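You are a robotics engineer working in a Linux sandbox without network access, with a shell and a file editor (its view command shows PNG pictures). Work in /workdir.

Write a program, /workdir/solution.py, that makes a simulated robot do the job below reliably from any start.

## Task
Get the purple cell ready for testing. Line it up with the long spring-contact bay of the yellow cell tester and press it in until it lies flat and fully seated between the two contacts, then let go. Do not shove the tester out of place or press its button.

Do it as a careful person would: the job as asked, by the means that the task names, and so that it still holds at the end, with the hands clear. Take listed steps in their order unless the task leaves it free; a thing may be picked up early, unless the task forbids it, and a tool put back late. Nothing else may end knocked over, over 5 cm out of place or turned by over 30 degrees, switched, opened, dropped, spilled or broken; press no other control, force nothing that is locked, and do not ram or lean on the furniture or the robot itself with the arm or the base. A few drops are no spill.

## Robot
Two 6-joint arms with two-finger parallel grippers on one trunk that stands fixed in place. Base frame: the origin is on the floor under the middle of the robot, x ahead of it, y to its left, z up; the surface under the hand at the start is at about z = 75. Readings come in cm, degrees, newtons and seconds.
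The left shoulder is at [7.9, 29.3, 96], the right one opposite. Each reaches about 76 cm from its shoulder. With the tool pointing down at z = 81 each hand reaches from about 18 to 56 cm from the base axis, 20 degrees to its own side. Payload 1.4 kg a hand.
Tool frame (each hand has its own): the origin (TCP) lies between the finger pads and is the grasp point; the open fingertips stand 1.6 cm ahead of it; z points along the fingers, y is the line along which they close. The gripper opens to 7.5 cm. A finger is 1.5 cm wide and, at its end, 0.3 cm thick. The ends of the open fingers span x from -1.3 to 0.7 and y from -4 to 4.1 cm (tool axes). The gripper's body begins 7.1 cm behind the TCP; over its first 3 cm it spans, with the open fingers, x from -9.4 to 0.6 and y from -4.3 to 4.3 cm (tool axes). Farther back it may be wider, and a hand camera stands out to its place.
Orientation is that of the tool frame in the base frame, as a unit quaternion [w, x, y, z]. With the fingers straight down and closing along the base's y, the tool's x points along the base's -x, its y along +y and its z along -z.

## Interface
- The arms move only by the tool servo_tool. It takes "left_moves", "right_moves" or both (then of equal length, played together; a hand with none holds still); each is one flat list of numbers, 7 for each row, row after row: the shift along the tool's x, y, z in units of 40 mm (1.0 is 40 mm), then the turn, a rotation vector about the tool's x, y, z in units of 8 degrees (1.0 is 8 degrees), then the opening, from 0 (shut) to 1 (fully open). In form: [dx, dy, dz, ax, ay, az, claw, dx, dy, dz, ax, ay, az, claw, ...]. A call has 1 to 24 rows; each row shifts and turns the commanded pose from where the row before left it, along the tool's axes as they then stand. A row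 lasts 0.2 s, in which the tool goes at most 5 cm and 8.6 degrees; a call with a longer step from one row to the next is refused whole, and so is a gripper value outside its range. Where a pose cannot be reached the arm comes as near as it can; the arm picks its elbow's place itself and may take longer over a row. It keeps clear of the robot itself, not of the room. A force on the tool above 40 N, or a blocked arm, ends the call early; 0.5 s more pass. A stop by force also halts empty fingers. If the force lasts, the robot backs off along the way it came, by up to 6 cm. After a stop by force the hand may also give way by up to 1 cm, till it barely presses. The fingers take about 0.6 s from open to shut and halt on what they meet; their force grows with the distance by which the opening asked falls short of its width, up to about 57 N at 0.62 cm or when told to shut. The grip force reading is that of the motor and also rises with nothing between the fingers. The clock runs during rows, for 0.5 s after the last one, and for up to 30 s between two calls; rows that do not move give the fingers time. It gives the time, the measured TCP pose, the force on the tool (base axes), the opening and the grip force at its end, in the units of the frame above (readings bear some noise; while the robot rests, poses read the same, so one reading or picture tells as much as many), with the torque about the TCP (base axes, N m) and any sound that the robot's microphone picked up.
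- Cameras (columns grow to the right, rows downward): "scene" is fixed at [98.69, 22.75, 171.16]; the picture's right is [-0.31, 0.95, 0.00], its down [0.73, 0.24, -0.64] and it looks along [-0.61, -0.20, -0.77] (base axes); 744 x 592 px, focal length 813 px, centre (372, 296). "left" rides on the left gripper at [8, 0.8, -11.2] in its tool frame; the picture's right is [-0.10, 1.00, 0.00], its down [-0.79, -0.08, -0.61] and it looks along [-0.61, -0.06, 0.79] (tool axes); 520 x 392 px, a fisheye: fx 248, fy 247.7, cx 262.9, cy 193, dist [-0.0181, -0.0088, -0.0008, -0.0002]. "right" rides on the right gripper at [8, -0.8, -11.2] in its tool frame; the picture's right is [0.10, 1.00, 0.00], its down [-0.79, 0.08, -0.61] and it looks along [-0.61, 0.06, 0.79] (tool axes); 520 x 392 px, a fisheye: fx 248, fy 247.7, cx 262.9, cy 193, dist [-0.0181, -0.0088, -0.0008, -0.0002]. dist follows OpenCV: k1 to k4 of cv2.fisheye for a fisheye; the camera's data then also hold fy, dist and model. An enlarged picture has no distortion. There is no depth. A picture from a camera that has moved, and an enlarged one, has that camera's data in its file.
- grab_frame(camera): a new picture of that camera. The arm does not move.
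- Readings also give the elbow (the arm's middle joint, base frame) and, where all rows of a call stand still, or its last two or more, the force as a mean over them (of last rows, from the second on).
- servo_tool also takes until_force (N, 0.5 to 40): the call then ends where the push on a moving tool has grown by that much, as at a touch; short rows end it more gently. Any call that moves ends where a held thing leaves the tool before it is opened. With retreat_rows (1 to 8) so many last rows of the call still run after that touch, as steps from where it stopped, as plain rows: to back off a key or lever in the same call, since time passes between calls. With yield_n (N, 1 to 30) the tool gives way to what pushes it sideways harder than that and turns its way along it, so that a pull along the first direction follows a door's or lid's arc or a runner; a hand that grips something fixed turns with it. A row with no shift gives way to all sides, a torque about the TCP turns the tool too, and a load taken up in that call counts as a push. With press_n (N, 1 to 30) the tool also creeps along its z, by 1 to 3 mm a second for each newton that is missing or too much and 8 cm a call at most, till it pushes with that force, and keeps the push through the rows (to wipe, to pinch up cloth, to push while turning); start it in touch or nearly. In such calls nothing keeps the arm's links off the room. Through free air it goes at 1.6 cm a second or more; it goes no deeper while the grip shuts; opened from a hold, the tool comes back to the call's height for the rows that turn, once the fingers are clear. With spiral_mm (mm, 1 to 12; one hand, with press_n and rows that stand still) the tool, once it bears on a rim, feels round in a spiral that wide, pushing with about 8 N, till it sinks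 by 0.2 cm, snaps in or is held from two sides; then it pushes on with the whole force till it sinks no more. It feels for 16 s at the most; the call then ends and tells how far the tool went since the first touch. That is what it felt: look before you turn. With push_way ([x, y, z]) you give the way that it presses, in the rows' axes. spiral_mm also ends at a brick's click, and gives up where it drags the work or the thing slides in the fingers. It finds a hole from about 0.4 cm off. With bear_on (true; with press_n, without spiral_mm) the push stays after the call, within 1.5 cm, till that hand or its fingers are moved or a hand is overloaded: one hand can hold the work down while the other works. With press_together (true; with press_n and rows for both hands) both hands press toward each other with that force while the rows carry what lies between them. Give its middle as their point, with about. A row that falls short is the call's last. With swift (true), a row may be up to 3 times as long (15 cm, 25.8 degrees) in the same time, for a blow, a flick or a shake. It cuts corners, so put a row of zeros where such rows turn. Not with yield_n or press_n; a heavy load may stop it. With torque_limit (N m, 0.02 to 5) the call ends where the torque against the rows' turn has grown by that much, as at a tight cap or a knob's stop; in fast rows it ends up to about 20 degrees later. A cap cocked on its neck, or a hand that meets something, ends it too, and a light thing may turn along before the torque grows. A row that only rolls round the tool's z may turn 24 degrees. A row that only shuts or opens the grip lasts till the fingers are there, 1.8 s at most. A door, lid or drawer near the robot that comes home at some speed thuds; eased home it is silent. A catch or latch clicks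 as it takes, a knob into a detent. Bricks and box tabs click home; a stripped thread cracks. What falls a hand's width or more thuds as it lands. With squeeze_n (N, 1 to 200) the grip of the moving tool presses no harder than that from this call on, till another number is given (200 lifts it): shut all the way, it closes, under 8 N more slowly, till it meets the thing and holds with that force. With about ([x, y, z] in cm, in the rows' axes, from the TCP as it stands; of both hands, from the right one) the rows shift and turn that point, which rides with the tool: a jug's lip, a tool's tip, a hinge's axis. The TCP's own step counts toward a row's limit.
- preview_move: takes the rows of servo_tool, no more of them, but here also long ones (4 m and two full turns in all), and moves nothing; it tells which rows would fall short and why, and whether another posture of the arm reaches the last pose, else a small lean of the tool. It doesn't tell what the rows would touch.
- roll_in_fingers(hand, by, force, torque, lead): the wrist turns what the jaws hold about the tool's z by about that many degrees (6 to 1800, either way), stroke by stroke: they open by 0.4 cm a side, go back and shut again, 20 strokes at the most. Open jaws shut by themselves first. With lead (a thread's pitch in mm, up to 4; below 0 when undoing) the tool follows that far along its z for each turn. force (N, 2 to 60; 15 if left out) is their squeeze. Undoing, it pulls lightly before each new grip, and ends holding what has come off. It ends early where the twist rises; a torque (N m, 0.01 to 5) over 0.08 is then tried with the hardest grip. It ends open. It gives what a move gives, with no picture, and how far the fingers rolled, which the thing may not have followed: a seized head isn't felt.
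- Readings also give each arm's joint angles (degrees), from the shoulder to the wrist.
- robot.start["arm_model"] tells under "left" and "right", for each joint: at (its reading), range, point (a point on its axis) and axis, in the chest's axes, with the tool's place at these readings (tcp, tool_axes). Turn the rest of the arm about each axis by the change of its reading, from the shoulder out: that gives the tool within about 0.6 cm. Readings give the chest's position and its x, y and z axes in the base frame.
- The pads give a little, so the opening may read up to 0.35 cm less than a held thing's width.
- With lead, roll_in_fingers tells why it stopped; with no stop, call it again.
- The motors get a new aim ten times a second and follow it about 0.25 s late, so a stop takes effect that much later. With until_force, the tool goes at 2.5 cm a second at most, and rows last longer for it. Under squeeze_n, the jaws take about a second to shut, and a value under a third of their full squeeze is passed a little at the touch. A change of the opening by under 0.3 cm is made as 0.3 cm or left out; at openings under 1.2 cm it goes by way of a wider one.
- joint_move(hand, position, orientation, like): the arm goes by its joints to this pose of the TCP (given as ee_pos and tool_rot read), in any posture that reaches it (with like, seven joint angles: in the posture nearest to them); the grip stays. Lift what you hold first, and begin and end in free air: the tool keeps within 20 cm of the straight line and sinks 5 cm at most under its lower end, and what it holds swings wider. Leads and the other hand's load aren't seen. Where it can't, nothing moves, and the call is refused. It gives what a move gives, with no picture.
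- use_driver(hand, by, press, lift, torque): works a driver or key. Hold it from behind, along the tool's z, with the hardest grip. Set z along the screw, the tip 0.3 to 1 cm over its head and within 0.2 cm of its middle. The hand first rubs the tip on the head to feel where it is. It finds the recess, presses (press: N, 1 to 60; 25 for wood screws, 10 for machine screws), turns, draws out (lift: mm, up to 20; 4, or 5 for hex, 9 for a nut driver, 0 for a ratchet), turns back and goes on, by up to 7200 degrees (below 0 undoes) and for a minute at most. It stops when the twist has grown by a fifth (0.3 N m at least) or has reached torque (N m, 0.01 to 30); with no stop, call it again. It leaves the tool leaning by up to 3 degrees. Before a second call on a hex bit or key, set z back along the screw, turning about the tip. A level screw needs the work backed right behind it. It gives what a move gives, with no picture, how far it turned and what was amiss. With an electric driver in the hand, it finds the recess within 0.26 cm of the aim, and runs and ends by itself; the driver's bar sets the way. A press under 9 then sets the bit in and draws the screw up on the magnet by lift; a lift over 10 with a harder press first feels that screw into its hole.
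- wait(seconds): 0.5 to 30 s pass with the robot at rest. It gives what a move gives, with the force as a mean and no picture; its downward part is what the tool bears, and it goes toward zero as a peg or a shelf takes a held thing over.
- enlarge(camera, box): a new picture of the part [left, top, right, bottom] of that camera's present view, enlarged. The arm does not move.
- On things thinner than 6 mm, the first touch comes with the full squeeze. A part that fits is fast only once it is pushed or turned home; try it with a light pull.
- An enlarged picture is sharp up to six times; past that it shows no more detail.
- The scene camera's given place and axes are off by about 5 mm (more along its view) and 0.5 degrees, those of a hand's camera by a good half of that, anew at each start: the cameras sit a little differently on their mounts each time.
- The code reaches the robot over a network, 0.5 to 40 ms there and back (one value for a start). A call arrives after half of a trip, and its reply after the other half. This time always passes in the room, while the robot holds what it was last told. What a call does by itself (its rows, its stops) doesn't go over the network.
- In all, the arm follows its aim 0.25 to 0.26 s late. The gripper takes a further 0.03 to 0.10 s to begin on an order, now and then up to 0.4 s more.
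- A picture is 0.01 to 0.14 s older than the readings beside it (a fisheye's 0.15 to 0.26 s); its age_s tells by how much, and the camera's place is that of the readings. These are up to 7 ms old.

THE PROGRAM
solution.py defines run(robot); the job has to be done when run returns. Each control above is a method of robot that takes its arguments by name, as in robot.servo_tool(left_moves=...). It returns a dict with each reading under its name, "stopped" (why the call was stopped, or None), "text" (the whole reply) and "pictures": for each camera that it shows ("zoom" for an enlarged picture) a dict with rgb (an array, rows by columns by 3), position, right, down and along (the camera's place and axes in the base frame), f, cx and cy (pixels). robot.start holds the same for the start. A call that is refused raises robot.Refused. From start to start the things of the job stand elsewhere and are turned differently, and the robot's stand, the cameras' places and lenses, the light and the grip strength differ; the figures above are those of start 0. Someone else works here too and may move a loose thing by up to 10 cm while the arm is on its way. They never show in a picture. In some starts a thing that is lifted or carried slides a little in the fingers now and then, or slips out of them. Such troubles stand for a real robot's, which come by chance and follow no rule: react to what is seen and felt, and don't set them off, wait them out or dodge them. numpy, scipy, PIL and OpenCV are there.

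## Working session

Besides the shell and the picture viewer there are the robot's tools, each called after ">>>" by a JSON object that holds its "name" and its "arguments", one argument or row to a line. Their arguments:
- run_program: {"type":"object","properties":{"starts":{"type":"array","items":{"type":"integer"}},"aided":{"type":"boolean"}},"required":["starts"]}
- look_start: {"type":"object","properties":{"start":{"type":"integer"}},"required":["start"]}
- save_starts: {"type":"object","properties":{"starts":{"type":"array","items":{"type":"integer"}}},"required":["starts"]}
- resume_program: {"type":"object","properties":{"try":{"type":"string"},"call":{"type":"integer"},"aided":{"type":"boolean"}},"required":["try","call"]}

Start 0 reads:
t: 0.0
left_ee_pos: [35.4, 17.01, 95.35]
left_tool_rot: [-0.004, 0.003, 1.0, 0.005]
left_ft_force: [-0.6, 0.2, -0.5]
left_torque: [0.03, 0.02, -0.02]
left_opening: 7.49
left_grip_force: 0.1
left_joint angles: [21.2, 20.7, 0.0, 86.2, 73.8, 90.3, 21.0]
left_elbow: [16.5, 25.91, 120.71]
right_ee_pos: [32.34, -8.16, 95.33]
right_tool_rot: [0.001, -0.003, 1.0, -0.003]
right_ft_force: [-1.2, -0.6, 0.2]
right_torque: [-0.03, 0.0, 0.04]
right_opening: 7.49
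right_grip_force: 0.0
right_joint angles: [35.6, 23.5, 0.0, 82.2, 74.4, 90.3, 35.3]
right_elbow: [16.2, -22.69, 120.19]
chest position: [-0.02, -0.0, 96.01]
chest axes: [[1.0, 0.0002, 0.0], [-0.0002, 1.0, 0.0], [0.0, 0.0, 1.0]]
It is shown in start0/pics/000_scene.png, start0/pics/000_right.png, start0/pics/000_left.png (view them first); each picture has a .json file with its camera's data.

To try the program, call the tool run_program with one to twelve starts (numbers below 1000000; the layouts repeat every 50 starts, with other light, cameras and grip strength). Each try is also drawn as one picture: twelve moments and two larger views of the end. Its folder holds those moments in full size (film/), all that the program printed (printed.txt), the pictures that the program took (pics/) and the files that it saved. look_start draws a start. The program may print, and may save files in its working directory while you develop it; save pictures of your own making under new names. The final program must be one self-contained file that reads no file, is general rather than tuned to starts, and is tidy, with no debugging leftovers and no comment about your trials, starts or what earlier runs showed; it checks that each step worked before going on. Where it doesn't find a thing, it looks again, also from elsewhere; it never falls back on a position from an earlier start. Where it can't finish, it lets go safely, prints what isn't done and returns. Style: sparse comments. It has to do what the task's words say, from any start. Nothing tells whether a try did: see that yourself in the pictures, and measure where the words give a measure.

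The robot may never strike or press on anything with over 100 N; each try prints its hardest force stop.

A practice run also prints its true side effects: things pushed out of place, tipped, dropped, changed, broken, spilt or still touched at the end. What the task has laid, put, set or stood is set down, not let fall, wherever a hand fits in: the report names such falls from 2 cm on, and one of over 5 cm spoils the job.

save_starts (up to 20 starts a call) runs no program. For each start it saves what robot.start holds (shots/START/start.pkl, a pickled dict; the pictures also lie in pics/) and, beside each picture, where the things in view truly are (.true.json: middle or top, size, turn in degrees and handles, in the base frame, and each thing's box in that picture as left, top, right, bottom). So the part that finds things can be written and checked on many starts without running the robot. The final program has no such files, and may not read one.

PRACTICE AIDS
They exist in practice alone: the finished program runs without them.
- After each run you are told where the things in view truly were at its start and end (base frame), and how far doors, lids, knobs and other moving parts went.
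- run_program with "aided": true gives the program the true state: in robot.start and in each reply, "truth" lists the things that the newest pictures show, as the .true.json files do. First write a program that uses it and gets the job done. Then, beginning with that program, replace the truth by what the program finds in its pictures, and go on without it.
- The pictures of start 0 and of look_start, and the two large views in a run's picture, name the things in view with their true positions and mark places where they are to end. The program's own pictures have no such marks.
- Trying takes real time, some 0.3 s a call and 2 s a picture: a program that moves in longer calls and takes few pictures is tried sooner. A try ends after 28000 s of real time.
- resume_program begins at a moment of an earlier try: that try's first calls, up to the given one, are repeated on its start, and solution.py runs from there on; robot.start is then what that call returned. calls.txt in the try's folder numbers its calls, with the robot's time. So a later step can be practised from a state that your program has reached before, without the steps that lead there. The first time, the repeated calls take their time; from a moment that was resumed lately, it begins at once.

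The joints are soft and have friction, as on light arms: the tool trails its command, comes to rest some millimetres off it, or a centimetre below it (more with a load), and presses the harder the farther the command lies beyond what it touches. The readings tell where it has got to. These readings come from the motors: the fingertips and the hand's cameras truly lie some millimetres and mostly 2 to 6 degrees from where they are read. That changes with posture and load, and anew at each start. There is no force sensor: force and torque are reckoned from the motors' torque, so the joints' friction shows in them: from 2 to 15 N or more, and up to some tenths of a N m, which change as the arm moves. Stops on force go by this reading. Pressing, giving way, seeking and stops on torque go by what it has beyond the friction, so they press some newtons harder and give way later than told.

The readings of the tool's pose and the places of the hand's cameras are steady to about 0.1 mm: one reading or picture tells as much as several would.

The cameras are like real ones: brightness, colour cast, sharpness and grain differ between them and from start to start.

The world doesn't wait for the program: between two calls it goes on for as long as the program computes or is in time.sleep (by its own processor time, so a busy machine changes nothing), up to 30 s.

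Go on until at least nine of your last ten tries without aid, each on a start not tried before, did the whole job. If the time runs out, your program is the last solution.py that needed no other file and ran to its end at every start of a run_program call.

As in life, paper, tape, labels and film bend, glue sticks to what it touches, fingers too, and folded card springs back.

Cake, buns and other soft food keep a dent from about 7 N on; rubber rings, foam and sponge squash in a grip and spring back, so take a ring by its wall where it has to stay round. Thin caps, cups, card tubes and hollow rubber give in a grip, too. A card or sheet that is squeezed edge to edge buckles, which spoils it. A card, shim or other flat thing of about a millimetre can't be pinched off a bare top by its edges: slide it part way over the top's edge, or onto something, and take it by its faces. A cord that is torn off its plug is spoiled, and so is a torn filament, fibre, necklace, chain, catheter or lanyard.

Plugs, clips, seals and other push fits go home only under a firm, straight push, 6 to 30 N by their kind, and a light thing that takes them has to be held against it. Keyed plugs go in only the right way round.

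```bash
cd /workdir; ls -laR . | head -50; cat start0/pics/*.json; nproc; free -g; python3 -c "import cv2, scipy, numpy; print(cv2.__version__, scipy.__version__, numpy.__version__)"
```

```text
.:
total 16
drwxr-xr-x  4 agent agent 4096 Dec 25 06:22 .
drwxr-xr-x 22 root  root  4096 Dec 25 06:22 ..
drwxr-xr-x  2 agent agent 4096 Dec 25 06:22 pics
drwxr-xr-x  3 agent agent 4096 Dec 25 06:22 start0

./pics:
total 8
drwxr-xr-x 2 agent agent 4096 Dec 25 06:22 .
drwxr-xr-x 4 agent agent 4096 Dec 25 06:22 ..

./start0:
total 12
drwxr-xr-x 3 agent agent 4096 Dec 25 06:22 .
drwxr-xr-x 4 agent agent 4096 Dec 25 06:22 ..
drwxr-xr-x 2 agent agent 4096 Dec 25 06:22 pics

./start0/pics:
total 1248
drwxr-xr-x 2 agent agent   4096 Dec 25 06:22 .
drwxr-xr-x 3 agent agent   4096 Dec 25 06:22 ..
-rw-r--r-- 1 agent agent    274 Jan  1  1970 000_left.json
-rw-r--r-- 1 agent agent 301785 Jan  1  1970 000_left.png
-rw-r--r-- 1 agent agent    275 Jan  1  1970 000_right.json
-rw-r--r-- 1 agent agent 282149 Jan  1  1970 000_right.png
-rw-r--r-- 1 agent agent    195 Jan  1  1970 000_scene.json
-rw-r--r-- 1 agent agent 668435 Jan  1  1970 000_scene.png
{"position": [27.45, 17.76, 106.54], "right": [0.1029, 0.9946, 0.0099], "down": [0.792, -0.088, 0.6042], "along": [0.6019, -0.0544, -0.7968], "f": 248.0, "cx": 262.9, "cy": 193.0, "fy": 247.7, "dist": [-0.0181, -0.0088, -0.0008, -0.0002], "model": "fisheye", "age_s": 0.224}{"position": [24.24, -8.98, 106.4], "right": [-0.1013, 0.9948, -0.0048], "down": [0.7853, 0.0829, 0.6134], "along": [0.6107, 0.0584, -0.7897], "f": 248.0, "cx": 262.9, "cy": 193.0, "fy": 247.7, "dist": [-0.0181, -0.0088, -0.0008, -0.0002], "model": "fisheye", "age_s": 0.226}{"position": [98.69, 22.75, 171.16], "right": [-0.3081, 0.9513, 0.0], "down": [0.7339, 0.2377, -0.6363], "along":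 [-0.6053, -0.196, -0.7715], "f": 813.3, "cx": 372.0, "cy": 296.0, "age_s": 0.092}2
               total        used        free      shared  buff/cache   available
Mem:               3           0           3           0           0           3
Swap:              0           0           0
4.12.0 1.16.1 2.3.5
```

View /workdir/start0/pics/000_scene.png

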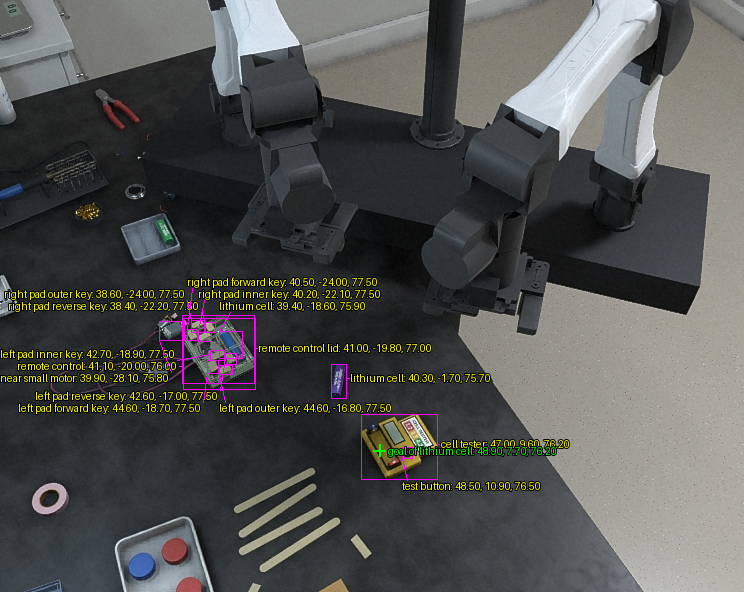

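View /workdir/start0/pics/000_right.png

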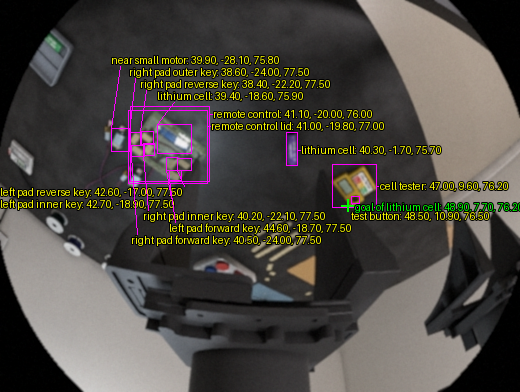

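View /workdir/start0/pics/000_left.png

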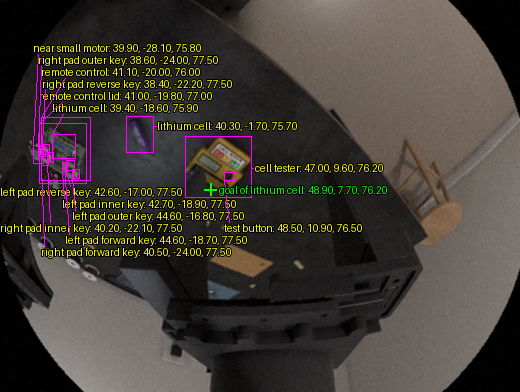

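>>> {"name": "save_starts", "arguments": {
  "starts": [0,1,2,3,4,5,6,7,8,9,10,11,12,13,14,15,16,17,18,19]
}}

```text
shots/0: start.pkl, pics/000_scene.true.json, pics/000_right.true.json, pics/000_left.true.json
shots/1: start.pkl, pics/000_scene.true.json, pics/000_right.true.json, pics/000_left.true.json
shots/2: start.pkl, pics/000_scene.true.json, pics/000_right.true.json, pics/000_left.true.json
shots/3: start.pkl, pics/000_scene.true.json, pics/000_right.true.json, pics/000_left.true.json
shots/4: start.pkl, pics/000_scene.true.json, pics/000_right.true.json, pics/000_left.true.json
shots/5: start.pkl, pics/000_scene.true.json, pics/000_right.true.json, pics/000_left.true.json
shots/6: start.pkl, pics/000_scene.true.json, pics/000_right.true.json, pics/000_left.true.json
shots/7: start.pkl, pics/000_scene.true.json, pics/000_right.true.json, pics/000_left.true.json
shots/8: start.pkl, pics/000_scene.true.json, pics/000_right.true.json, pics/000_left.true.json
shots/9: start.pkl, pics/000_scene.true.json, pics/000_right.true.json, pics/000_left.true.json
shots/10: start.pkl, pics/000_scene.true.json, pics/000_right.true.json, pics/000_left.true.json
shots/11: start.pkl, pics/000_scene.true.json, pics/000_right.true.json, pics/000_left.true.json
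shots/12: start.pkl, pics/000_scene.true.json, pics/000_right.true.json, pics/000_left.true.json
shots/13: start.pkl, pics/000_scene.true.json, pics/000_right.true.json, pics/000_left.true.json
shots/14: start.pkl, pics/000_scene.true.json, pics/000_right.true.json, pics/000_left.true.json
shots/15: start.pkl, pics/000_scene.true.json, pics/000_right.true.json, pics/000_left.true.json
shots/16: start.pkl, pics/000_scene.true.json, pics/000_right.true.json, pics/000_left.true.json
shots/17: start.pkl, pics/000_scene.true.json, pics/000_right.true.json, pics/000_left.true.json
shots/18: start.pkl, pics/000_scene.true.json, pics/000_right.true.json, pics/000_left.true.json
shots/19: start.pkl, pics/000_scene.true.json, pics/000_right.true.json, pics/000_left.true.json
```

>>> {"name": "look_start", "arguments": {
  "start": 1
}}

```text
t: 0.0
left_ee_pos: [35.48, 17.39, 95.38]
left_tool_rot: [0.003, 0.0, 1.0, -0.004]
left_ft_force: [-0.2, -0.8, 0.2]
left_torque: [-0.01, 0.02, -0.01]
left_opening: 7.49
left_grip_force: 0.2
left_joint angles: [20.3, 19.4, 0.0, 87.7, 72.4, 89.6, 20.3]
left_elbow: [16.09, 26.3, 120.91]
right_ee_pos: [25.47, -46.82, 101.4]
right_tool_rot: [-0.002, 0.002, 1.0, -0.006]
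right_ft_force: [0.1, 1.4, -0.4]
right_torque: [-0.05, 0.01, -0.01]
right_opening: 7.49
right_grip_force: 0.1
right_joint angles: [-34.9, 4.4, 0.0, 92.2, 83.0, 90.7, -34.6]
right_elbow: [9.28, -32.3, 122.29]
chest position: [0.01, 0.01, 96.0]
chest axes: [[1.0, 0.0002, 0.0], [-0.0002, 1.0, 0.0], [0.0, 0.0, 1.0]]
pictures: runs/002_start1/pics/000_scene.png, runs/002_start1/pics/000_right.png, runs/002_start1/pics/000_left.png
```

```bash
cd /workdir; ls shots/0 shots/0/pics; cat shots/0/pics/000_scene.true.json; echo; python3 -c "
import pickle
d=pickle.load(open('shots/0/start.pkl','rb'))
for k,v in d.items():
    if k=='pictures':
        for c,p in v.items(): print(c,{kk:(vv if kk!='rgb' else vv.shape) for kk,vv in p.items()})
    else: print(k,repr(v))
"
```

```text
shots/0:
pics
start.pkl

shots/0/pics:
000_left.json
000_left.png
000_left.true.json
000_right.json
000_right.png
000_right.true.json
000_scene.json
000_scene.png
000_scene.true.json
{"time_s": 0.0, "things": [{"name": "lithium cell", "centre": [40.3, -1.7, 75.7], "size": [5.0, 1.4, 1.4], "yaw": 11.0, "tilt": 0, "foot_top_z": [75.0, 76.4], "box": [331, 364, 346, 398]}, {"name": "tester bay", "top": [48.9, 7.7, 76.2], "size": [5.2, 1.6], "yaw": 45.0}, {"name": "left pad reverse key", "centre": [42.6, -17.0, 77.5], "moves": "slides", "axis": [0.0, 0.0, -1.0], "now": -0.0, "shut_open": [0.0, 0.2], "box": [224, 353, 236, 364]}, {"name": "lithium cell", "centre": [39.4, -18.6, 75.9], "size": [5.0, 1.4, 1.4], "yaw": -129.0, "tilt": 0, "foot_top_z": [75.2, 76.6], "box": [219, 331, 242, 358]}, {"name": "left pad inner key", "centre": [42.7, -18.9, 77.5], "moves": "slides", "axis": [0.0, 0.0, -1.0], "now": -0.0, "shut_open": [0.0, 0.2], "box": [210, 350, 225, 360]}, {"name": "left pad outer key", "centre": [44.6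, -16.8, 77.5], "moves": "slides", "axis": [0.0, 0.0, -1.0], "now": -0.0, "shut_open": [0.0, 0.2], "box": [219, 365, 232, 374]}, {"name": "test button", "centre": [48.5, 10.9, 76.5], "moves": "slides", "axis": [0.0, 0.0, -1.0], "now": -0.0, "shut_open": [0.0, 0.2], "box": [402, 447, 412, 458]}, {"name": "remote control lid", "centre": [41.0, -19.8, 77.0], "handles": [[43.6, -22.3, 77.0]], "moves": "turns", "axis": [-0.63, -0.77, 0.0], "pivot": [38.3, -17.5, 76.4], "now": -0.0, "shut_open": [0.0, 125.0], "box": [182, 315, 254, 383]}, {"name": "right pad reverse key", "centre": [38.4, -22.2, 77.5], "moves": "slides", "axis": [0.0, 0.0, -1.0], "now": -0.0, "shut_open": [0.0, 0.2], "box": [205, 322, 215, 332]}, {"name": "cell tester", "centre": [47.0, 9.6, 76.2], "size": [7.6, 8.2, 2.5], "yaw": 45.0, "tilt": 0, "foot_top_z": [75.0, 77.5], "box": [361, 414, 437, 479]}, {"name": "right pad inner key", "centre": [40.2, -22.1, 77.5], "moves": "slides", "axis": [0.0, 0.0, -1.0], "now": -0.0, "shut_open": [0.0, 0.2], "box": [198, 332, 211, 341]}, {"name": "left pad forward key", "centre": [44.6, -18.7, 77.5], "moves": "slides", "axis": [0.0, 0.0, -1.0], "now": -0.0, "shut_open": [0.0, 0.2], "box": [207, 360, 218, 373]}, {"name": "remote control", "centre": [41.1, -20.0, 76.0], "size": [9.9, 7.4, 1.9], "yaw": -129.0, "tilt": 0, "foot_top_z": [75.0, 76.9], "box": [183, 318, 255, 389]}, {"name": "right pad outer key", "centre": [38.6, -24.0, 77.5], "moves": "slides", "axis": [0.0, 0.0, -1.0], "now": -0.0, "shut_open": [0.0, 0.2], "box": [191, 320, 204, 332]}, {"name": "right pad forward key", "centre": [40.5, -24.0, 77.5], "moves": "slides", "axis": [0.0, 0.0, -1.0], "now": -0.0, "shut_open": [0.0, 0.2], "box": [187, 329, 197, 340]}, {"name": "near small motor", "centre": [39.9, -28.1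, 75.8], "size": [2.0, 3.8, 1.6], "yaw": 53.0, "tilt": 0, "foot_top_z": [75.0, 76.6], "box": [159, 321, 184, 340]}]}
stopped None
text 't: 0.0\nleft_ee_pos: [35.4, 17.01, 95.35]\nleft_tool_rot: [-0.004, 0.003, 1.0, 0.005]\nleft_ft_force: [-0.6, 0.2, -0.5]\nleft_torque: [0.03, 0.02, -0.02]\nleft_opening: 7.49\nleft_grip_force: 0.1\nleft_joint angles: [21.2, 20.7, 0.0, 86.2, 73.8, 90.3, 21.0]\nleft_elbow: [16.5, 25.91, 120.71]\nright_ee_pos: [32.34, -8.16, 95.33]\nright_tool_rot: [0.001, -0.003, 1.0, -0.003]\nright_ft_force: [-1.2, -0.6, 0.2]\nright_torque: [-0.03, 0.0, 0.04]\nright_opening: 7.49\nright_grip_force: 0.0\nright_joint angles: [35.6, 23.5, 0.0, 82.2, 74.4, 90.3, 35.3]\nright_elbow: [16.2, -22.69, 120.19]\nchest position: [-0.02, -0.0, 96.01]\nchest axes: [[1.0, 0.0002, 0.0], [-0.0002, 1.0, 0.0], [0.0, 0.0, 1.0]]'
t 0.0
left_ee_pos [35.4, 17.01, 95.35]
left_tool_rot [-0.004, 0.003, 1.0, 0.005]
left_ft_force [-0.6, 0.2, -0.5]
left_torque [0.03, 0.02, -0.02]
left_opening 7.49
left_grip_force 0.1
left_joint angles [21.2, 20.7, 0.0, 86.2, 73.8, 90.3, 21.0]
left_elbow [16.5, 25.91, 120.71]
right_ee_pos [32.34, -8.16, 95.33]
right_tool_rot [0.001, -0.003, 1.0, -0.003]
right_ft_force [-1.2, -0.6, 0.2]
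right_torque [-0.03, 0.0, 0.04]
right_opening 7.49
right_grip_force 0.0
right_joint angles [35.6, 23.5, 0.0, 82.2, 74.4, 90.3, 35.3]
right_elbow [16.2, -22.69, 120.19]
chest position [-0.02, -0.0, 96.01]
chest axes [[1.0, 0.0002, 0.0], [-0.0002, 1.0, 0.0], [0.0, 0.0, 1.0]]
scene {'position': array([ 98.69,  22.75, 171.16]), 'right': array([-0.3081,  0.9513,  0.    ]), 'down': array([ 0.7339,  0.2377, -0.6363]), 'along': array([-0.6053, -0.196 , -0.7715]), 'f': 813.3, 'cx': 372.0, 'cy': 296.0, 'age_s': 0.092, 'rgb': (592, 744, 3)}
right {'position': array([ 24.24,  -8.98, 106.4 ]), 'right': array([-0.1013,  0.9948, -0.0048]), 'down': array([0.7853, 0.0829, 0.6134]), 'along': array([ 0.6107,  0.0584, -0.7897]), 'f': 248.0, 'cx': 262.9, 'cy': 193.0, 'fy': 247.7, 'dist': array([-0.0181, -0.0088, -0.0008, -0.0002]), 'model': 'fisheye', 'age_s': 0.226, 'rgb': (392, 520, 3)}
left {'position': array([ 27.45,  17.76, 106.54]), 'right': array([0.1029, 0.9946, 0.0099]), 'down': array([ 0.792 , -0.088 ,  0.6042]), 'along': array([ 0.6019, -0.0544, -0.7968]), 'f': 248.0, 'cx': 262.9, 'cy': 193.0, 'fy': 247.7, 'dist': array([-0.0181, -0.0088, -0.0008, -0.0002]), 'model': 'fisheye', 'age_s': 0.224, 'rgb': (392, 520, 3)}
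arm_model {'left': {'at': [21.22, 20.67, 0.0, 86.2, 73.8, 90.34, 20.95], 'range': [[-148.0, 173.0], [-88.0, 118.0], [0.0, 0.0], [2.0, 175.0], [-88.0, 88.0], [2.0, 178.0], [-118.0, 118.0]], 'point': [[6.0, 30.0, -4.09], [7.86, 29.27, 0.0], [7.86, 29.27, 0.0], [16.55, 25.9, 24.7], [40.03, 16.79, 23.33], [43.63, 15.39, 15.89], [39.92, 16.85, 12.41]], 'axis': [[0.0, 0.0, -1.0], [0.3619, 0.9322, 0.0], [0.0, 0.0, 0.0], [0.3619, 0.9322, 0.0], [0.3619, 0.9322, 0.0], [0.9322, -0.3619, -0.0116], [0.0086, -0.0097, 0.9999]], 'slides': [False, False, False, False, False, False, False], 'tcp': [35.41, 17.0, -0.66], 'tool_axes': [[-1.0, 0.0047, 0.0087], [0.0047, 0.9999, 0.0097], [-0.0086, 0.0097, -0.9999]]}, 'right': {'at': [35.59, 23.49, 0.0, 82.2, 74.37, 90.33, 35.31], 'range': [[-148.0, 173.0], [-88.0, 118.0], [0.0, 0.0], [2.0, 175.0], [-88.0, 88.0], [2.0, 178.0], [-118.0, 118.0]], 'point': [[6.0, -30.0, -4.09], [7.63, -28.83, 0.0], [7.63, -28.83, 0.0], [16.18, -22.71, 24.21], [36.69, -8.04, 23.36], [39.89, -5.75, 15.95], [36.69, -8.06, 12.43]], 'axis': [[0.0, 0.0, 1.0], [-0.5819, 0.8132, 0.0], [0.0, 0.0, 0.0], [-0.5819, 0.8132, 0.0], [-0.5819, 0.8132, 0.0], [-0.8132, -0.5819, 0.0012], [0.0024, -0.0053, -1.0]], 'slides': [False, False, False, False, False, False, False], 'tcp': [32.32, -8.16, -0.68], 'tool_axes': [[-1.0, -0.0048, -0.0024], [-0.0048, 1.0, -0.0054], [0.0024, -0.0053, -1.0]]}}
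```

>>> {"name": "save_starts", "arguments": {
  "starts": [20,21,22,23,24,25,26,27,28,29,30,31,32,33,34,35,36,37,38,39]
}}

```text
shots/20: start.pkl, pics/000_scene.true.json, pics/000_right.true.json, pics/000_left.true.json
shots/21: start.pkl, pics/000_scene.true.json, pics/000_right.true.json, pics/000_left.true.json
shots/22: start.pkl, pics/000_scene.true.json, pics/000_right.true.json, pics/000_left.true.json
shots/23: start.pkl, pics/000_scene.true.json, pics/000_right.true.json, pics/000_left.true.json
shots/24: start.pkl, pics/000_scene.true.json, pics/000_right.true.json, pics/000_left.true.json
shots/25: start.pkl, pics/000_scene.true.json, pics/000_right.true.json, pics/000_left.true.json
shots/26: start.pkl, pics/000_scene.true.json, pics/000_right.true.json, pics/000_left.true.json
shots/27: start.pkl, pics/000_scene.true.json, pics/000_right.true.json, pics/000_left.true.json
shots/28: start.pkl, pics/000_scene.true.json, pics/000_right.true.json, pics/000_left.true.json
shots/29: start.pkl, pics/000_scene.true.json, pics/000_right.true.json, pics/000_left.true.json
shots/30: start.pkl, pics/000_scene.true.json, pics/000_right.true.json, pics/000_left.true.json
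shots/31: start.pkl, pics/000_scene.true.json, pics/000_right.true.json, pics/000_left.true.json
shots/32: start.pkl, pics/000_scene.true.json, pics/000_right.true.json, pics/000_left.true.json
shots/33: start.pkl, pics/000_scene.true.json, pics/000_right.true.json, pics/000_left.true.json
shots/34: start.pkl, pics/000_scene.true.json, pics/000_right.true.json, pics/000_left.true.json
shots/35: start.pkl, pics/000_scene.true.json, pics/000_right.true.json, pics/000_left.true.json
shots/36: start.pkl, pics/000_scene.true.json, pics/000_right.true.json, pics/000_left.true.json
shots/37: start.pkl, pics/000_scene.true.json, pics/000_right.true.json, pics/000_left.true.json
shots/38: start.pkl, pics/000_scene.true.json, pics/000_right.true.json, pics/000_left.true.json
shots/39: start.pkl, pics/000_scene.true.json, pics/000_right.true.json, pics/000_left.true.json
```

```bash
cd /workdir; cat > tabulate_starts.py <<'E'
import pickle, json, numpy as np, cv2
ims=[]
for s in range(40):
    d=pickle.load(open(f'shots/{s}/start.pkl','rb'))
    T={}
    for c in ['scene','left','right']:
        for t in json.load(open(f'shots/{s}/pics/000_{c}.true.json'))['things']:
            T.setdefault((t['name'],tuple(t.get('centre',t.get('top')))),t)
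    out=[]
    for (n,p),t in T.items():
        if n in('lithium cell','tester bay','cell tester','test button','remote control') : out.append(f"{n.split()[-1]} {p} {t.get('yaw')} {t.get('size','')if n!='remote control' else ''}")
    print(s,d['left_ee_pos'],d['right_ee_pos'],d['pictures']['scene']['position'])
    for o in sorted(out): print('     ',o)
    ims.append(d['pictures']['scene']['rgb'])
for k in range(4):
    sub=ims[k*9:k*9+9]
    m=np.vstack([np.hstack([cv2.resize(i,(620,493),interpolation=cv2.INTER_AREA) for i in sub[r*3:r*3+3]]) for r in range(3)])
    cv2.imwrite(f'pics/m{k}.png',m[...,::-1])
E
python3 tabulate_starts.py
```

```text
0 [35.4, 17.01, 95.35] [32.34, -8.16, 95.33] [ 98.69  22.75 171.16]
      bay (48.9, 7.7, 76.2) 45.0 [5.2, 1.6]
      button (48.5, 10.9, 76.5) None 
      cell (39.4, -18.6, 75.9) -129.0 [5.0, 1.4, 1.4]
      cell (40.3, -1.7, 75.7) 11.0 [5.0, 1.4, 1.4]
      control (41.1, -20.0, 76.0) -129.0 
      tester (47.0, 9.6, 76.2) 45.0 [7.6, 8.2, 2.5]
1 [35.48, 17.39, 95.38] [25.47, -46.82, 101.4] [100.42   4.42 138.8 ]
      bay (59.5, 4.2, 76.2) 45.0 [5.2, 1.6]
      button (59.1, 7.4, 76.5) None 
      cell (32.6, -41.8, 76.1) -134.0 [5.0, 1.4, 1.4]
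      cell (44.5, -8.1, 75.7) 131.0 [5.0, 1.4, 1.4]
      tester (57.6, 6.0, 76.2) 45.0 [7.6, 8.2, 2.5]
2 [36.21, 15.99, 95.38] [35.81, -16.34, 95.29] [120.6   16.69 157.66]
      bay (55.9, 7.7, 76.2) 45.0 [5.2, 1.6]
      button (55.6, 10.9, 76.5) None 
      cell (40.0, -6.3, 75.7) -102.0 [5.0, 1.4, 1.4]
      cell (46.5, -18.6, 75.9) -129.0 [5.0, 1.4, 1.4]
      control (48.2, -20.0, 76.0) -129.0 
3 [31.31, 11.37, 95.35] [34.45, -19.16, 95.27] [ 47.28 -61.94 129.05]
      bay (48.9, 0.6, 76.2) 45.0 [5.2, 1.6]
      button (48.5, 3.8, 76.5) None 
      cell (34.0, -10.4, 75.7) -132.0 [5.0, 1.4, 1.4]
      cell (39.4, -25.7, 75.9) -129.0 [5.0, 1.4, 1.4]
      control (41.1, -27.1, 76.0) -129.0 
      tester (47.0, 2.5, 76.2) 45.0 [7.6, 8.2, 2.5]
4 [31.53, 10.56, 95.36] [30.65, -12.99, 100.11] [ 81.98   0.9  144.74]
      bay (52.4, 4.2, 76.2) 45.0 [5.2, 1.6]
      button (52.0, 7.4, 76.5) None 
      cell (40.8, -5.6, 75.7) -57.0 [5.0, 1.4, 1.4]
      cell (43.0, -22.1, 75.9) -129.0 [5.0, 1.4, 1.4]
      control (44.6, -23.5, 76.0) -129.0 
      tester (50.6, 6.0, 76.2) 45.0 [7.6, 8.2, 2.5]
5 [31.34, 11.31, 95.41] [33.62, -20.46, 95.29] [120.26  10.66 144.51]
      bay (45.3, 4.2, 76.2) 45.0 [5.2, 1.6]
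      button (45.0, 7.4, 76.5) None 
      cell (31.4, -11.7, 75.7) 64.0 [5.0, 1.4, 1.4]
      cell (35.9, -22.1, 75.9) -129.0 [5.0, 1.4, 1.4]
      control (37.6, -23.5, 76.0) -129.0 
6 [26.48, 7.42, 98.01] [28.92, -16.51, 102.13] [ 84.91  -0.73 142.11]
      bay (52.4, 4.2, 76.2) 45.0 [5.2, 1.6]
      button (52.0, 7.4, 76.5) None 
      cell (39.2, -7.6, 75.7) 148.0 [5.0, 1.4, 1.4]
      cell (43.0, -22.1, 75.9) -129.0 [5.0, 1.4, 1.4]
      control (44.6, -23.5, 76.0) -129.0 
      tester (50.6, 6.0, 76.2) 45.0 [7.6, 8.2, 2.5]
7 [31.18, 11.58, 95.34] [30.54, -13.01, 95.32] [ 31.27 -57.01 131.99]
      bay (52.4, 4.2, 76.2) 45.0 [5.2, 1.6]
      button (52.0, 7.4, 76.5) None 
      cell (41.3, -5.1, 75.7) 136.0 [5.0, 1.4, 1.4]
      cell (43.0, -22.1, 75.9) -129.0 [5.0, 1.4, 1.4]
      control (44.6, -23.5, 76.0) -129.0 
      tester (50.6, 6.0, 76.2) 45.0 [7.6, 8.2, 2.5]
8 [31.12, 11.77, 98.63] [34.88, -18.35, 95.32] [ 83.9   36.43 130.16]
      bay (55.9, 0.6, 76.2) 45.0 [5.2, 1.6]
      cell (41.7, -9.3, 75.7) 62.0 [5.0, 1.4, 1.4]
      cell (46.5, -25.7, 75.9) -129.0 [5.0, 1.4, 1.4]
      control (48.2, -27.1, 76.0) -129.0 
9 [31.24, 11.46, 97.5] [35.05, -17.84, 95.32] [ 87.11   5.8  134.44]
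      bay (48.9, 0.6, 76.2) 45.0 [5.2, 1.6]
      cell (39.4, -25.7, 75.9) -129.0 [5.0, 1.4, 1.4]
      cell (41.3, -8.6, 75.7) 38.0 [5.0, 1.4, 1.4]
      control (41.1, -27.1, 76.0) -129.0 
10 [31.22, 11.52, 95.38] [25.99, -8.06, 99.46] [ 79.63  10.56 138.83]
      bay (45.3, 4.2, 76.2) 45.0 [5.2, 1.6]
      button (45.0, 7.4, 76.5) None 
      cell (35.9, -22.1, 75.9) -129.0 [5.0, 1.4, 1.4]
      cell (36.5, -2.7, 75.7) -56.0 [5.0, 1.4, 1.4]
      control (37.6, -23.5, 76.0) -129.0 
      tester (43.5, 6.0, 76.2) 45.0 [7.6, 8.2, 2.5]
11 [26.0, 8.88, 99.36] [35.57, -17.04, 95.34] [ 85.08  -1.61 136.05]
      bay (45.3, 4.2, 76.2) 45.0 [5.2, 1.6]
      cell (29.5, -13.2, 75.7) 103.0 [5.0, 1.4, 1.4]
      cell (35.9, -22.1, 75.9) -129.0 [5.0, 1.4, 1.4]
      control (37.6, -23.5, 76.0) -129.0 
12 [29.3, 16.2, 100.32] [30.03, -14.43, 101.67] [ 88.65  -9.02 133.27]
      bay (48.9, 7.7, 76.2) 45.0 [5.2, 1.6]
      cell (32.5, -6.2, 75.7) 99.0 [5.0, 1.4, 1.4]
      cell (39.4, -18.6, 75.9) -129.0 [5.0, 1.4, 1.4]
      control (41.1, -20.0, 76.0) -129.0 
13 [31.1, 12.51, 97.77] [30.78, -13.04, 98.24] [ 15.73 -83.48 147.84]
      bay (55.9, 7.7, 76.2) 45.0 [5.2, 1.6]
      cell (43.4, -0.7, 75.7) 129.0 [5.0, 1.4, 1.4]
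      cell (46.5, -18.6, 75.9) -129.0 [5.0, 1.4, 1.4]
      control (48.2, -20.0, 76.0) -129.0 
14 [31.77, 10.91, 95.33] [34.12, -19.74, 95.27] [ 89.92  -5.03 128.92]
      bay (45.3, 4.2, 76.2) 45.0 [5.2, 1.6]
      button (45.0, 7.4, 76.5) None 
      cell (31.2, -9.0, 75.7) -147.0 [5.0, 1.4, 1.4]
      cell (35.9, -22.1, 75.9) -129.0 [5.0, 1.4, 1.4]
      control (37.6, -23.5, 76.0) -129.0 
15 [28.97, 16.48, 102.3] [27.37, -44.52, 99.23] [100.02  -8.26 133.88]
      bay (48.9, 7.7, 76.2) 45.0 [5.2, 1.6]
      cell (22.0, -38.2, 76.1) -134.0 [5.0, 1.4, 1.4]
      cell (41.0, -0.7, 75.7) -50.0 [5.0, 1.4, 1.4]
16 [32.0, 9.49, 95.05] [29.14, -16.2, 101.76] [ 67.64 -14.81 149.43]
      bay (45.3, 4.2, 76.2) 45.0 [5.2, 1.6]
      button (45.0, 7.4, 76.5) None 
      cell (31.4, -8.3, 75.7) -37.0 [5.0, 1.4, 1.4]
      cell (35.9, -22.1, 75.9) -129.0 [5.0, 1.4, 1.4]
      control (37.6, -23.5, 76.0) -129.0 
      tester (43.5, 6.0, 76.2) 45.0 [7.6, 8.2, 2.5]
17 [30.9, 12.27, 95.33] [33.53, -20.5, 97.68] [ 84.86  -5.31 148.26]
      bay (59.5, 4.2, 76.2) 45.0 [5.2, 1.6]
      cell (48.6, -9.1, 75.7) 96.0 [5.0, 1.4, 1.4]
      cell (50.0, -22.1, 75.9) -129.0 [5.0, 1.4, 1.4]
      control (51.7, -23.5, 76.0) -129.0 
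18 [29.42, 15.94, 97.35] [36.98, -20.57, 95.3] [ 95.5    5.99 127.91]
      bay (52.4, 4.2, 76.2) 45.0 [5.2, 1.6]
      cell (40.2, -5.1, 75.7) -160.0 [5.0, 1.4, 1.4]
      cell (43.0, -22.1, 75.9) -129.0 [5.0, 1.4, 1.4]
      control (44.6, -23.5, 76.0) -129.0 
19 [30.88, 13.01, 95.36] [30.32, -13.98, 99.18] [ 93.27  13.88 132.88]
      bay (52.4, 11.3, 76.2) 45.0 [5.2, 1.6]
      button (52.0, 14.4, 76.5) None 
      cell (37.1, -5.9, 75.7) -52.0 [5.0, 1.4, 1.4]
      cell (43.0, -15.1, 75.9) -129.0 [5.0, 1.4, 1.4]
      control (44.6, -16.4, 76.0) -129.0 
      tester (50.6, 13.1, 76.2) 45.0 [7.6, 8.2, 2.5]
20 [31.25, 11.44, 98.34] [29.61, -15.11, 101.16] [ 89.37  -9.99 137.14]
      bay (52.4, 4.2, 76.2) 45.0 [5.2, 1.6]
      button (52.0, 7.4, 76.5) None 
      cell (34.9, -11.8, 75.7) -159.0 [5.0, 1.4, 1.4]
      cell (43.0, -22.1, 75.9) -129.0 [5.0, 1.4, 1.4]
      control (44.6, -23.5, 76.0) -129.0 
      tester (50.6, 6.0, 76.2) 45.0 [7.6, 8.2, 2.5]
21 [33.78, 20.46, 95.28] [26.5, -7.08, 99.77] [ 84.97  31.47 138.04]
      bay (55.9, 7.7, 76.2) 45.0 [5.2, 1.6]
      button (55.6, 10.9, 76.5) None 
      cell (46.0, 1.2, 75.7) -72.0 [5.0, 1.4, 1.4]
      cell (46.5, -18.6, 75.9) -129.0 [5.0, 1.4, 1.4]
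      control (48.2, -20.0, 76.0) -129.0 
      tester (54.1, 9.6, 76.2) 45.0 [7.6, 8.2, 2.5]
22 [28.24, 17.97, 100.36] [26.7, -5.9, 95.34] [ 93.4   -2.52 130.  ]
      bay (52.4, 11.2, 76.2) 45.0 [5.2, 1.6]
      cell (43.0, -15.1, 75.9) -129.0 [5.0, 1.4, 1.4]
      cell (43.2, 1.8, 75.7) -165.0 [5.0, 1.4, 1.4]
      control (44.6, -16.5, 76.0) -129.0 
23 [31.79, 10.79, 95.32] [35.97, -16.23, 95.25] [ 82.69 -37.37 138.41]
      bay (59.5, 4.2, 76.2) 45.0 [5.2, 1.6]
      cell (32.6, -41.8, 76.1) -134.0 [5.0, 1.4, 1.4]
      cell (43.8, -13.6, 75.7) -124.0 [5.0, 1.4, 1.4]
      cell (50.0, -22.1, 75.9) -129.0 [5.0, 1.4, 1.4]
      control (51.7, -23.5, 76.0) -129.0 
24 [31.03, 11.88, 95.25] [30.73, -12.83, 95.33] [ 91.04  28.26 132.13]
      bay (55.9, 7.7, 76.2) 45.0 [5.2, 1.6]
      cell (46.5, -18.6, 75.9) -129.0 [5.0, 1.4, 1.4]
      cell (47.1, -3.1, 75.7) 11.0 [5.0, 1.4, 1.4]
      control (48.2, -20.0, 76.0) -129.0 
25 [31.73, 10.07, 95.36] [29.41, -15.74, 99.43] [ 90.87   2.29 131.89]
      bay (48.9, 7.7, 76.2) 45.0 [5.2, 1.6]
      button (48.5, 10.9, 76.5) None 
      cell (32.0, -8.3, 75.7) -154.0 [5.0, 1.4, 1.4]
      cell (39.4, -18.6, 75.9) -129.0 [5.0, 1.4, 1.4]
      control (41.1, -20.0, 76.0) -129.0 
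      tester (47.0, 9.5, 76.2) 45.0 [7.6, 8.2, 2.5]
26 [34.86, 18.42, 95.35] [30.72, -12.81, 95.34] [ 93.13  15.12 128.71]
      bay (52.4, 4.2, 76.2) 45.0 [5.2, 1.6]
      button (52.0, 7.4, 76.5) None 
      cell (38.3, -5.6, 75.7) 28.0 [5.0, 1.4, 1.4]
      cell (43.0, -22.1, 75.9) -129.0 [5.0, 1.4, 1.4]
      control (44.6, -23.5, 76.0) -129.0 
      tester (50.6, 6.0, 76.2) 45.0 [7.6, 8.2, 2.5]
27 [26.9, 6.57, 101.75] [36.0, -25.31, 95.36] [ 83.53  20.16 141.25]
      bay (55.9, 0.6, 76.2) 45.0 [5.2, 1.6]
      cell (41.6, -14.8, 75.7) 146.0 [5.0, 1.4, 1.4]
      cell (46.5, -25.7, 75.9) -129.0 [5.0, 1.4, 1.4]
      control (48.2, -27.1, 76.0) -129.0 
28 [30.34, 13.67, 99.36] [31.09, -12.48, 98.97] [102.88  13.24 171.66]
      bay (52.4, 4.2, 76.2) 45.0 [5.2, 1.6]
      button (52.0, 7.4, 76.5) None 
      cell (41.3, -3.4, 75.7) 133.0 [5.0, 1.4, 1.4]
      cell (43.0, -22.1, 75.9) -129.0 [5.0, 1.4, 1.4]
      control (44.6, -23.5, 76.0) -129.0 
      tester (50.6, 6.0, 76.2) 45.0 [7.6, 8.2, 2.5]
29 [30.63, 13.14, 95.32] [31.21, -11.6, 95.36] [ 82.22  -8.69 144.44]
      bay (52.4, 4.2, 76.2) 45.0 [5.2, 1.6]
      button (52.0, 7.4, 76.5) None 
      cell (36.0, -8.8, 75.7) -61.0 [5.0, 1.4, 1.4]
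      cell (43.0, -22.1, 75.9) -129.0 [5.0, 1.4, 1.4]
      control (44.6, -23.5, 76.0) -129.0 
      tester (50.6, 6.0, 76.2) 45.0 [7.6, 8.2, 2.5]
30 [30.32, 14.24, 101.93] [35.21, -17.98, 95.34] [ 86.53  23.98 133.82]
      bay (52.4, 4.2, 76.2) 45.0 [5.2, 1.6]
      cell (39.1, -6.7, 75.7) -19.0 [5.0, 1.4, 1.4]
      cell (43.0, -22.1, 75.9) -129.0 [5.0, 1.4, 1.4]
      control (44.6, -23.5, 76.0) -129.0 
31 [32.26, 8.26, 95.4] [36.07, -15.99, 95.35] [ 98.89  -5.5  133.87]
      bay (59.5, 4.2, 76.2) 45.0 [5.2, 1.6]
      cell (43.4, -11.6, 75.7) 33.0 [5.0, 1.4, 1.4]
      cell (50.0, -22.1, 75.9) -129.0 [5.0, 1.4, 1.4]
      control (51.7, -23.5, 76.0) -129.0 
32 [29.97, 14.45, 99.54] [30.26, -13.95, 99.02] [ 86.89  -4.98 139.03]
      bay (52.4, 4.2, 76.2) 45.0 [5.2, 1.6]
      cell (40.1, -5.6, 75.7) -99.0 [5.0, 1.4, 1.4]
      cell (43.0, -22.1, 75.9) -129.0 [5.0, 1.4, 1.4]
      control (44.6, -23.5, 76.0) -129.0 
33 [30.33, 13.69, 95.42] [35.17, -17.79, 95.33] [ 83.   -20.97 135.93]
      bay (48.9, 0.6, 76.2) 45.0 [5.2, 1.6]
      cell (38.2, -5.7, 75.7) -87.0 [5.0, 1.4, 1.4]
      cell (39.4, -25.7, 75.9) -129.0 [5.0, 1.4, 1.4]
      control (41.1, -27.1, 76.0) -129.0 
34 [25.9, 8.99, 101.57] [29.32, -16.12, 98.04] [ 79.18  -4.58 147.85]
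      bay (52.4, 4.2, 76.2) 45.0 [5.2, 1.6]
      cell (36.8, -11.4, 75.7) 178.0 [5.0, 1.4, 1.4]
      cell (43.0, -22.1, 75.9) -129.0 [5.0, 1.4, 1.4]
      control (44.6, -23.5, 76.0) -129.0 
35 [30.39, 13.67, 99.1] [32.0, -9.27, 95.33] [ 93.13   0.57 136.77]
      bay (55.9, 7.7, 76.2) 45.0 [5.2, 1.6]
      cell (41.4, -5.2, 75.7) 53.0 [5.0, 1.4, 1.4]
      cell (46.5, -18.6, 75.9) -129.0 [5.0, 1.4, 1.4]
      control (48.2, -20.0, 76.0) -129.0 
36 [25.32, 9.89, 100.78] [34.8, -18.68, 95.35] [ 67.83 -43.36 141.49]
      bay (55.9, 0.6, 76.2) 45.0 [5.2, 1.6]
      cell (43.8, -13.2, 75.7) -38.0 [5.0, 1.4, 1.4]
      cell (46.5, -25.7, 75.9) -129.0 [5.0, 1.4, 1.4]
      control (48.2, -27.1, 76.0) -129.0 
37 [30.16, 14.5, 100.72] [29.62, -15.34, 97.98] [ 88.11 -25.46 130.12]
      bay (52.4, 4.2, 76.2) 45.0 [5.2, 1.6]
      cell (38.5, -6.9, 75.7) -8.0 [5.0, 1.4, 1.4]
      cell (43.0, -22.1, 75.9) -129.0 [5.0, 1.4, 1.4]
      control (44.6, -23.5, 76.0) -129.0 
38 [31.36, 11.79, 95.31] [31.97, -23.05, 100.62] [ 75.13  11.75 147.42]
      bay (52.4, -2.9, 76.2) 45.0 [5.2, 1.6]
      button (52.0, 0.3, 76.5) None 
      cell (39.8, -11.1, 75.7) 22.0 [5.0, 1.4, 1.4]
      cell (43.0, -29.2, 75.9) -129.0 [5.0, 1.4, 1.4]
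      control (44.6, -30.6, 76.0) -129.0 
      tester (50.6, -1.1, 76.2) 45.0 [7.6, 8.2, 2.5]
39 [25.53, 9.35, 100.66] [30.89, -12.52, 95.32] [ 87.47  19.71 134.9 ]
      bay (52.4, 4.2, 76.2) 45.0 [5.2, 1.6]
      cell (37.8, -8.3, 75.7) 140.0 [5.0, 1.4, 1.4]
      cell (43.0, -22.1, 75.9) -129.0 [5.0, 1.4, 1.4]
      control (44.6, -23.5, 76.0) -129.0 
```

View /workdir/pics/m0.png

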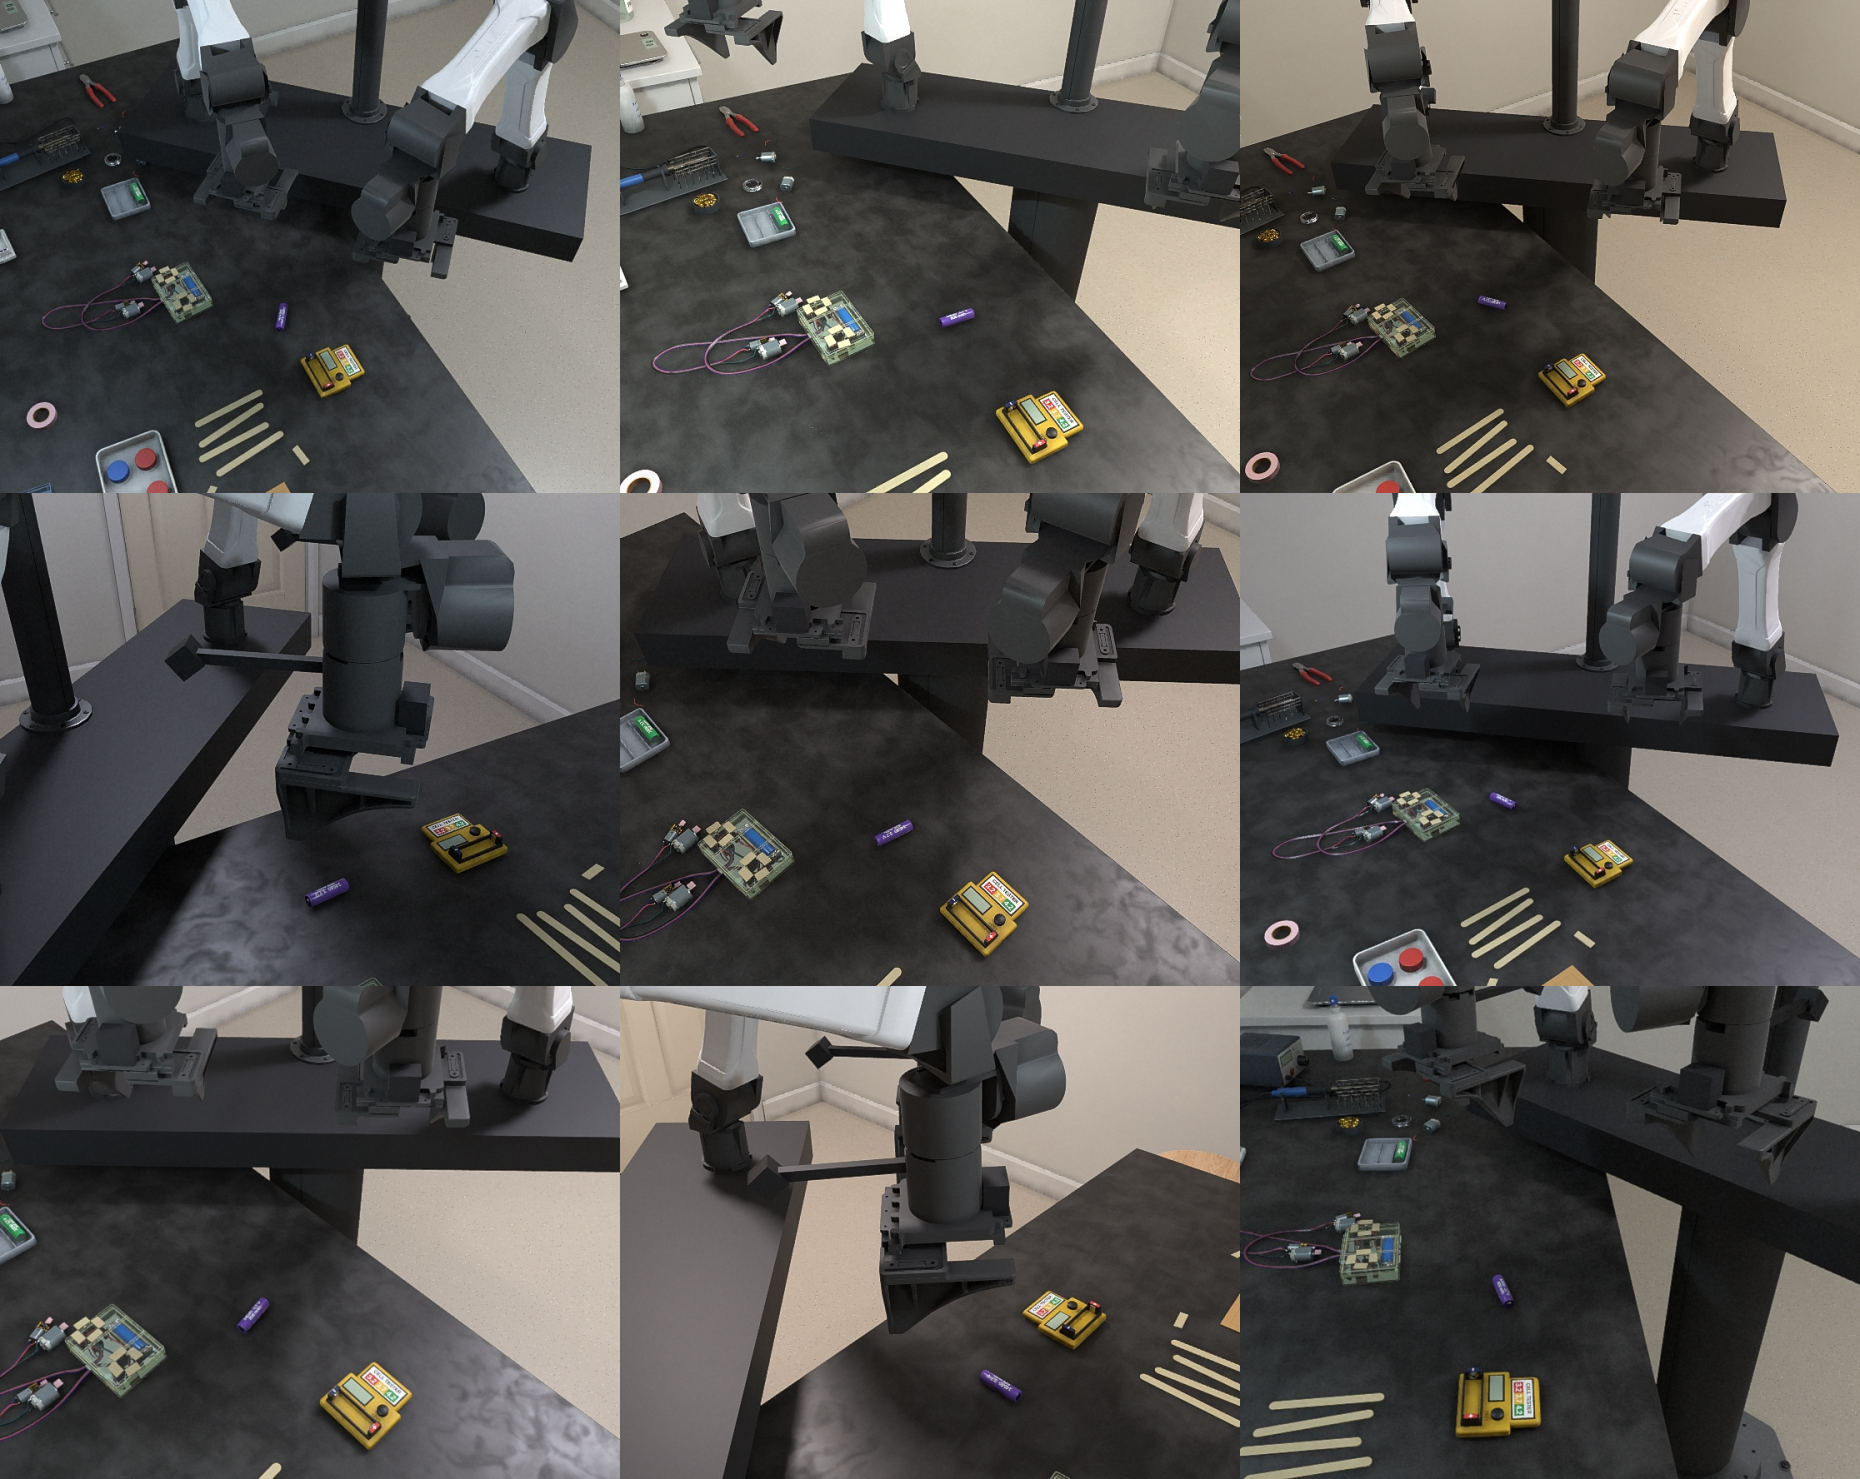

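```bash
cd /workdir; cat > solution.py <<'E'
import numpy as np, pickle
def proj(p,P):
    d=np.array(P)-p['position']; z=d@p['along']
    return p['cx']+p['f']*(d@p['right'])/z, p['cy']+p['f']*(d@p['down'])/z, z
def run(robot):
    s=robot.start
    T={}
    print(s['truth'])
    th=s['truth']
    th=th['things'] if isinstance(th,dict) else th
    bay=[t for t in th if t['name']=='tester bay'][0]['top']
    cell=[t for t in th if t['name']=='lithium cell' and t['centre'][2]<75.8][0]['centre']
    p=s['pictures']['scene']
    for P,r in ((np.array(bay)+[-1.5,1.5,0],7),(cell,5)):
        u,v,z=proj(p,P); h=r*p['f']/z
        o=robot.enlarge(camera='scene',box=[int(u-h),int(v-h),int(u+h),int(v+h)])
        print(o['text'])
        print({k:(v if k!='rgb' else v.shape) for k,v in o['pictures']['zoom'].items()})
    o=robot.enlarge(camera='left',box=[160,150,360,330])
    print(o['text'])
    print({k:(v if k!='rgb' else v.shape) for k,v in o['pictures']['zoom'].items()})
    o=robot.servo_tool(left_moves=[0,0,0,0,0,0,0.2]*4)
    print(o['text'], o.keys(), o['pictures'].keys())
    o=robot.grab_frame(camera='left')
    print(o['text'], o.keys(), o['pictures'].keys())
    o=robot.enlarge(camera='left',box=[160,150,360,330])
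E
```

```text
(no output)
```

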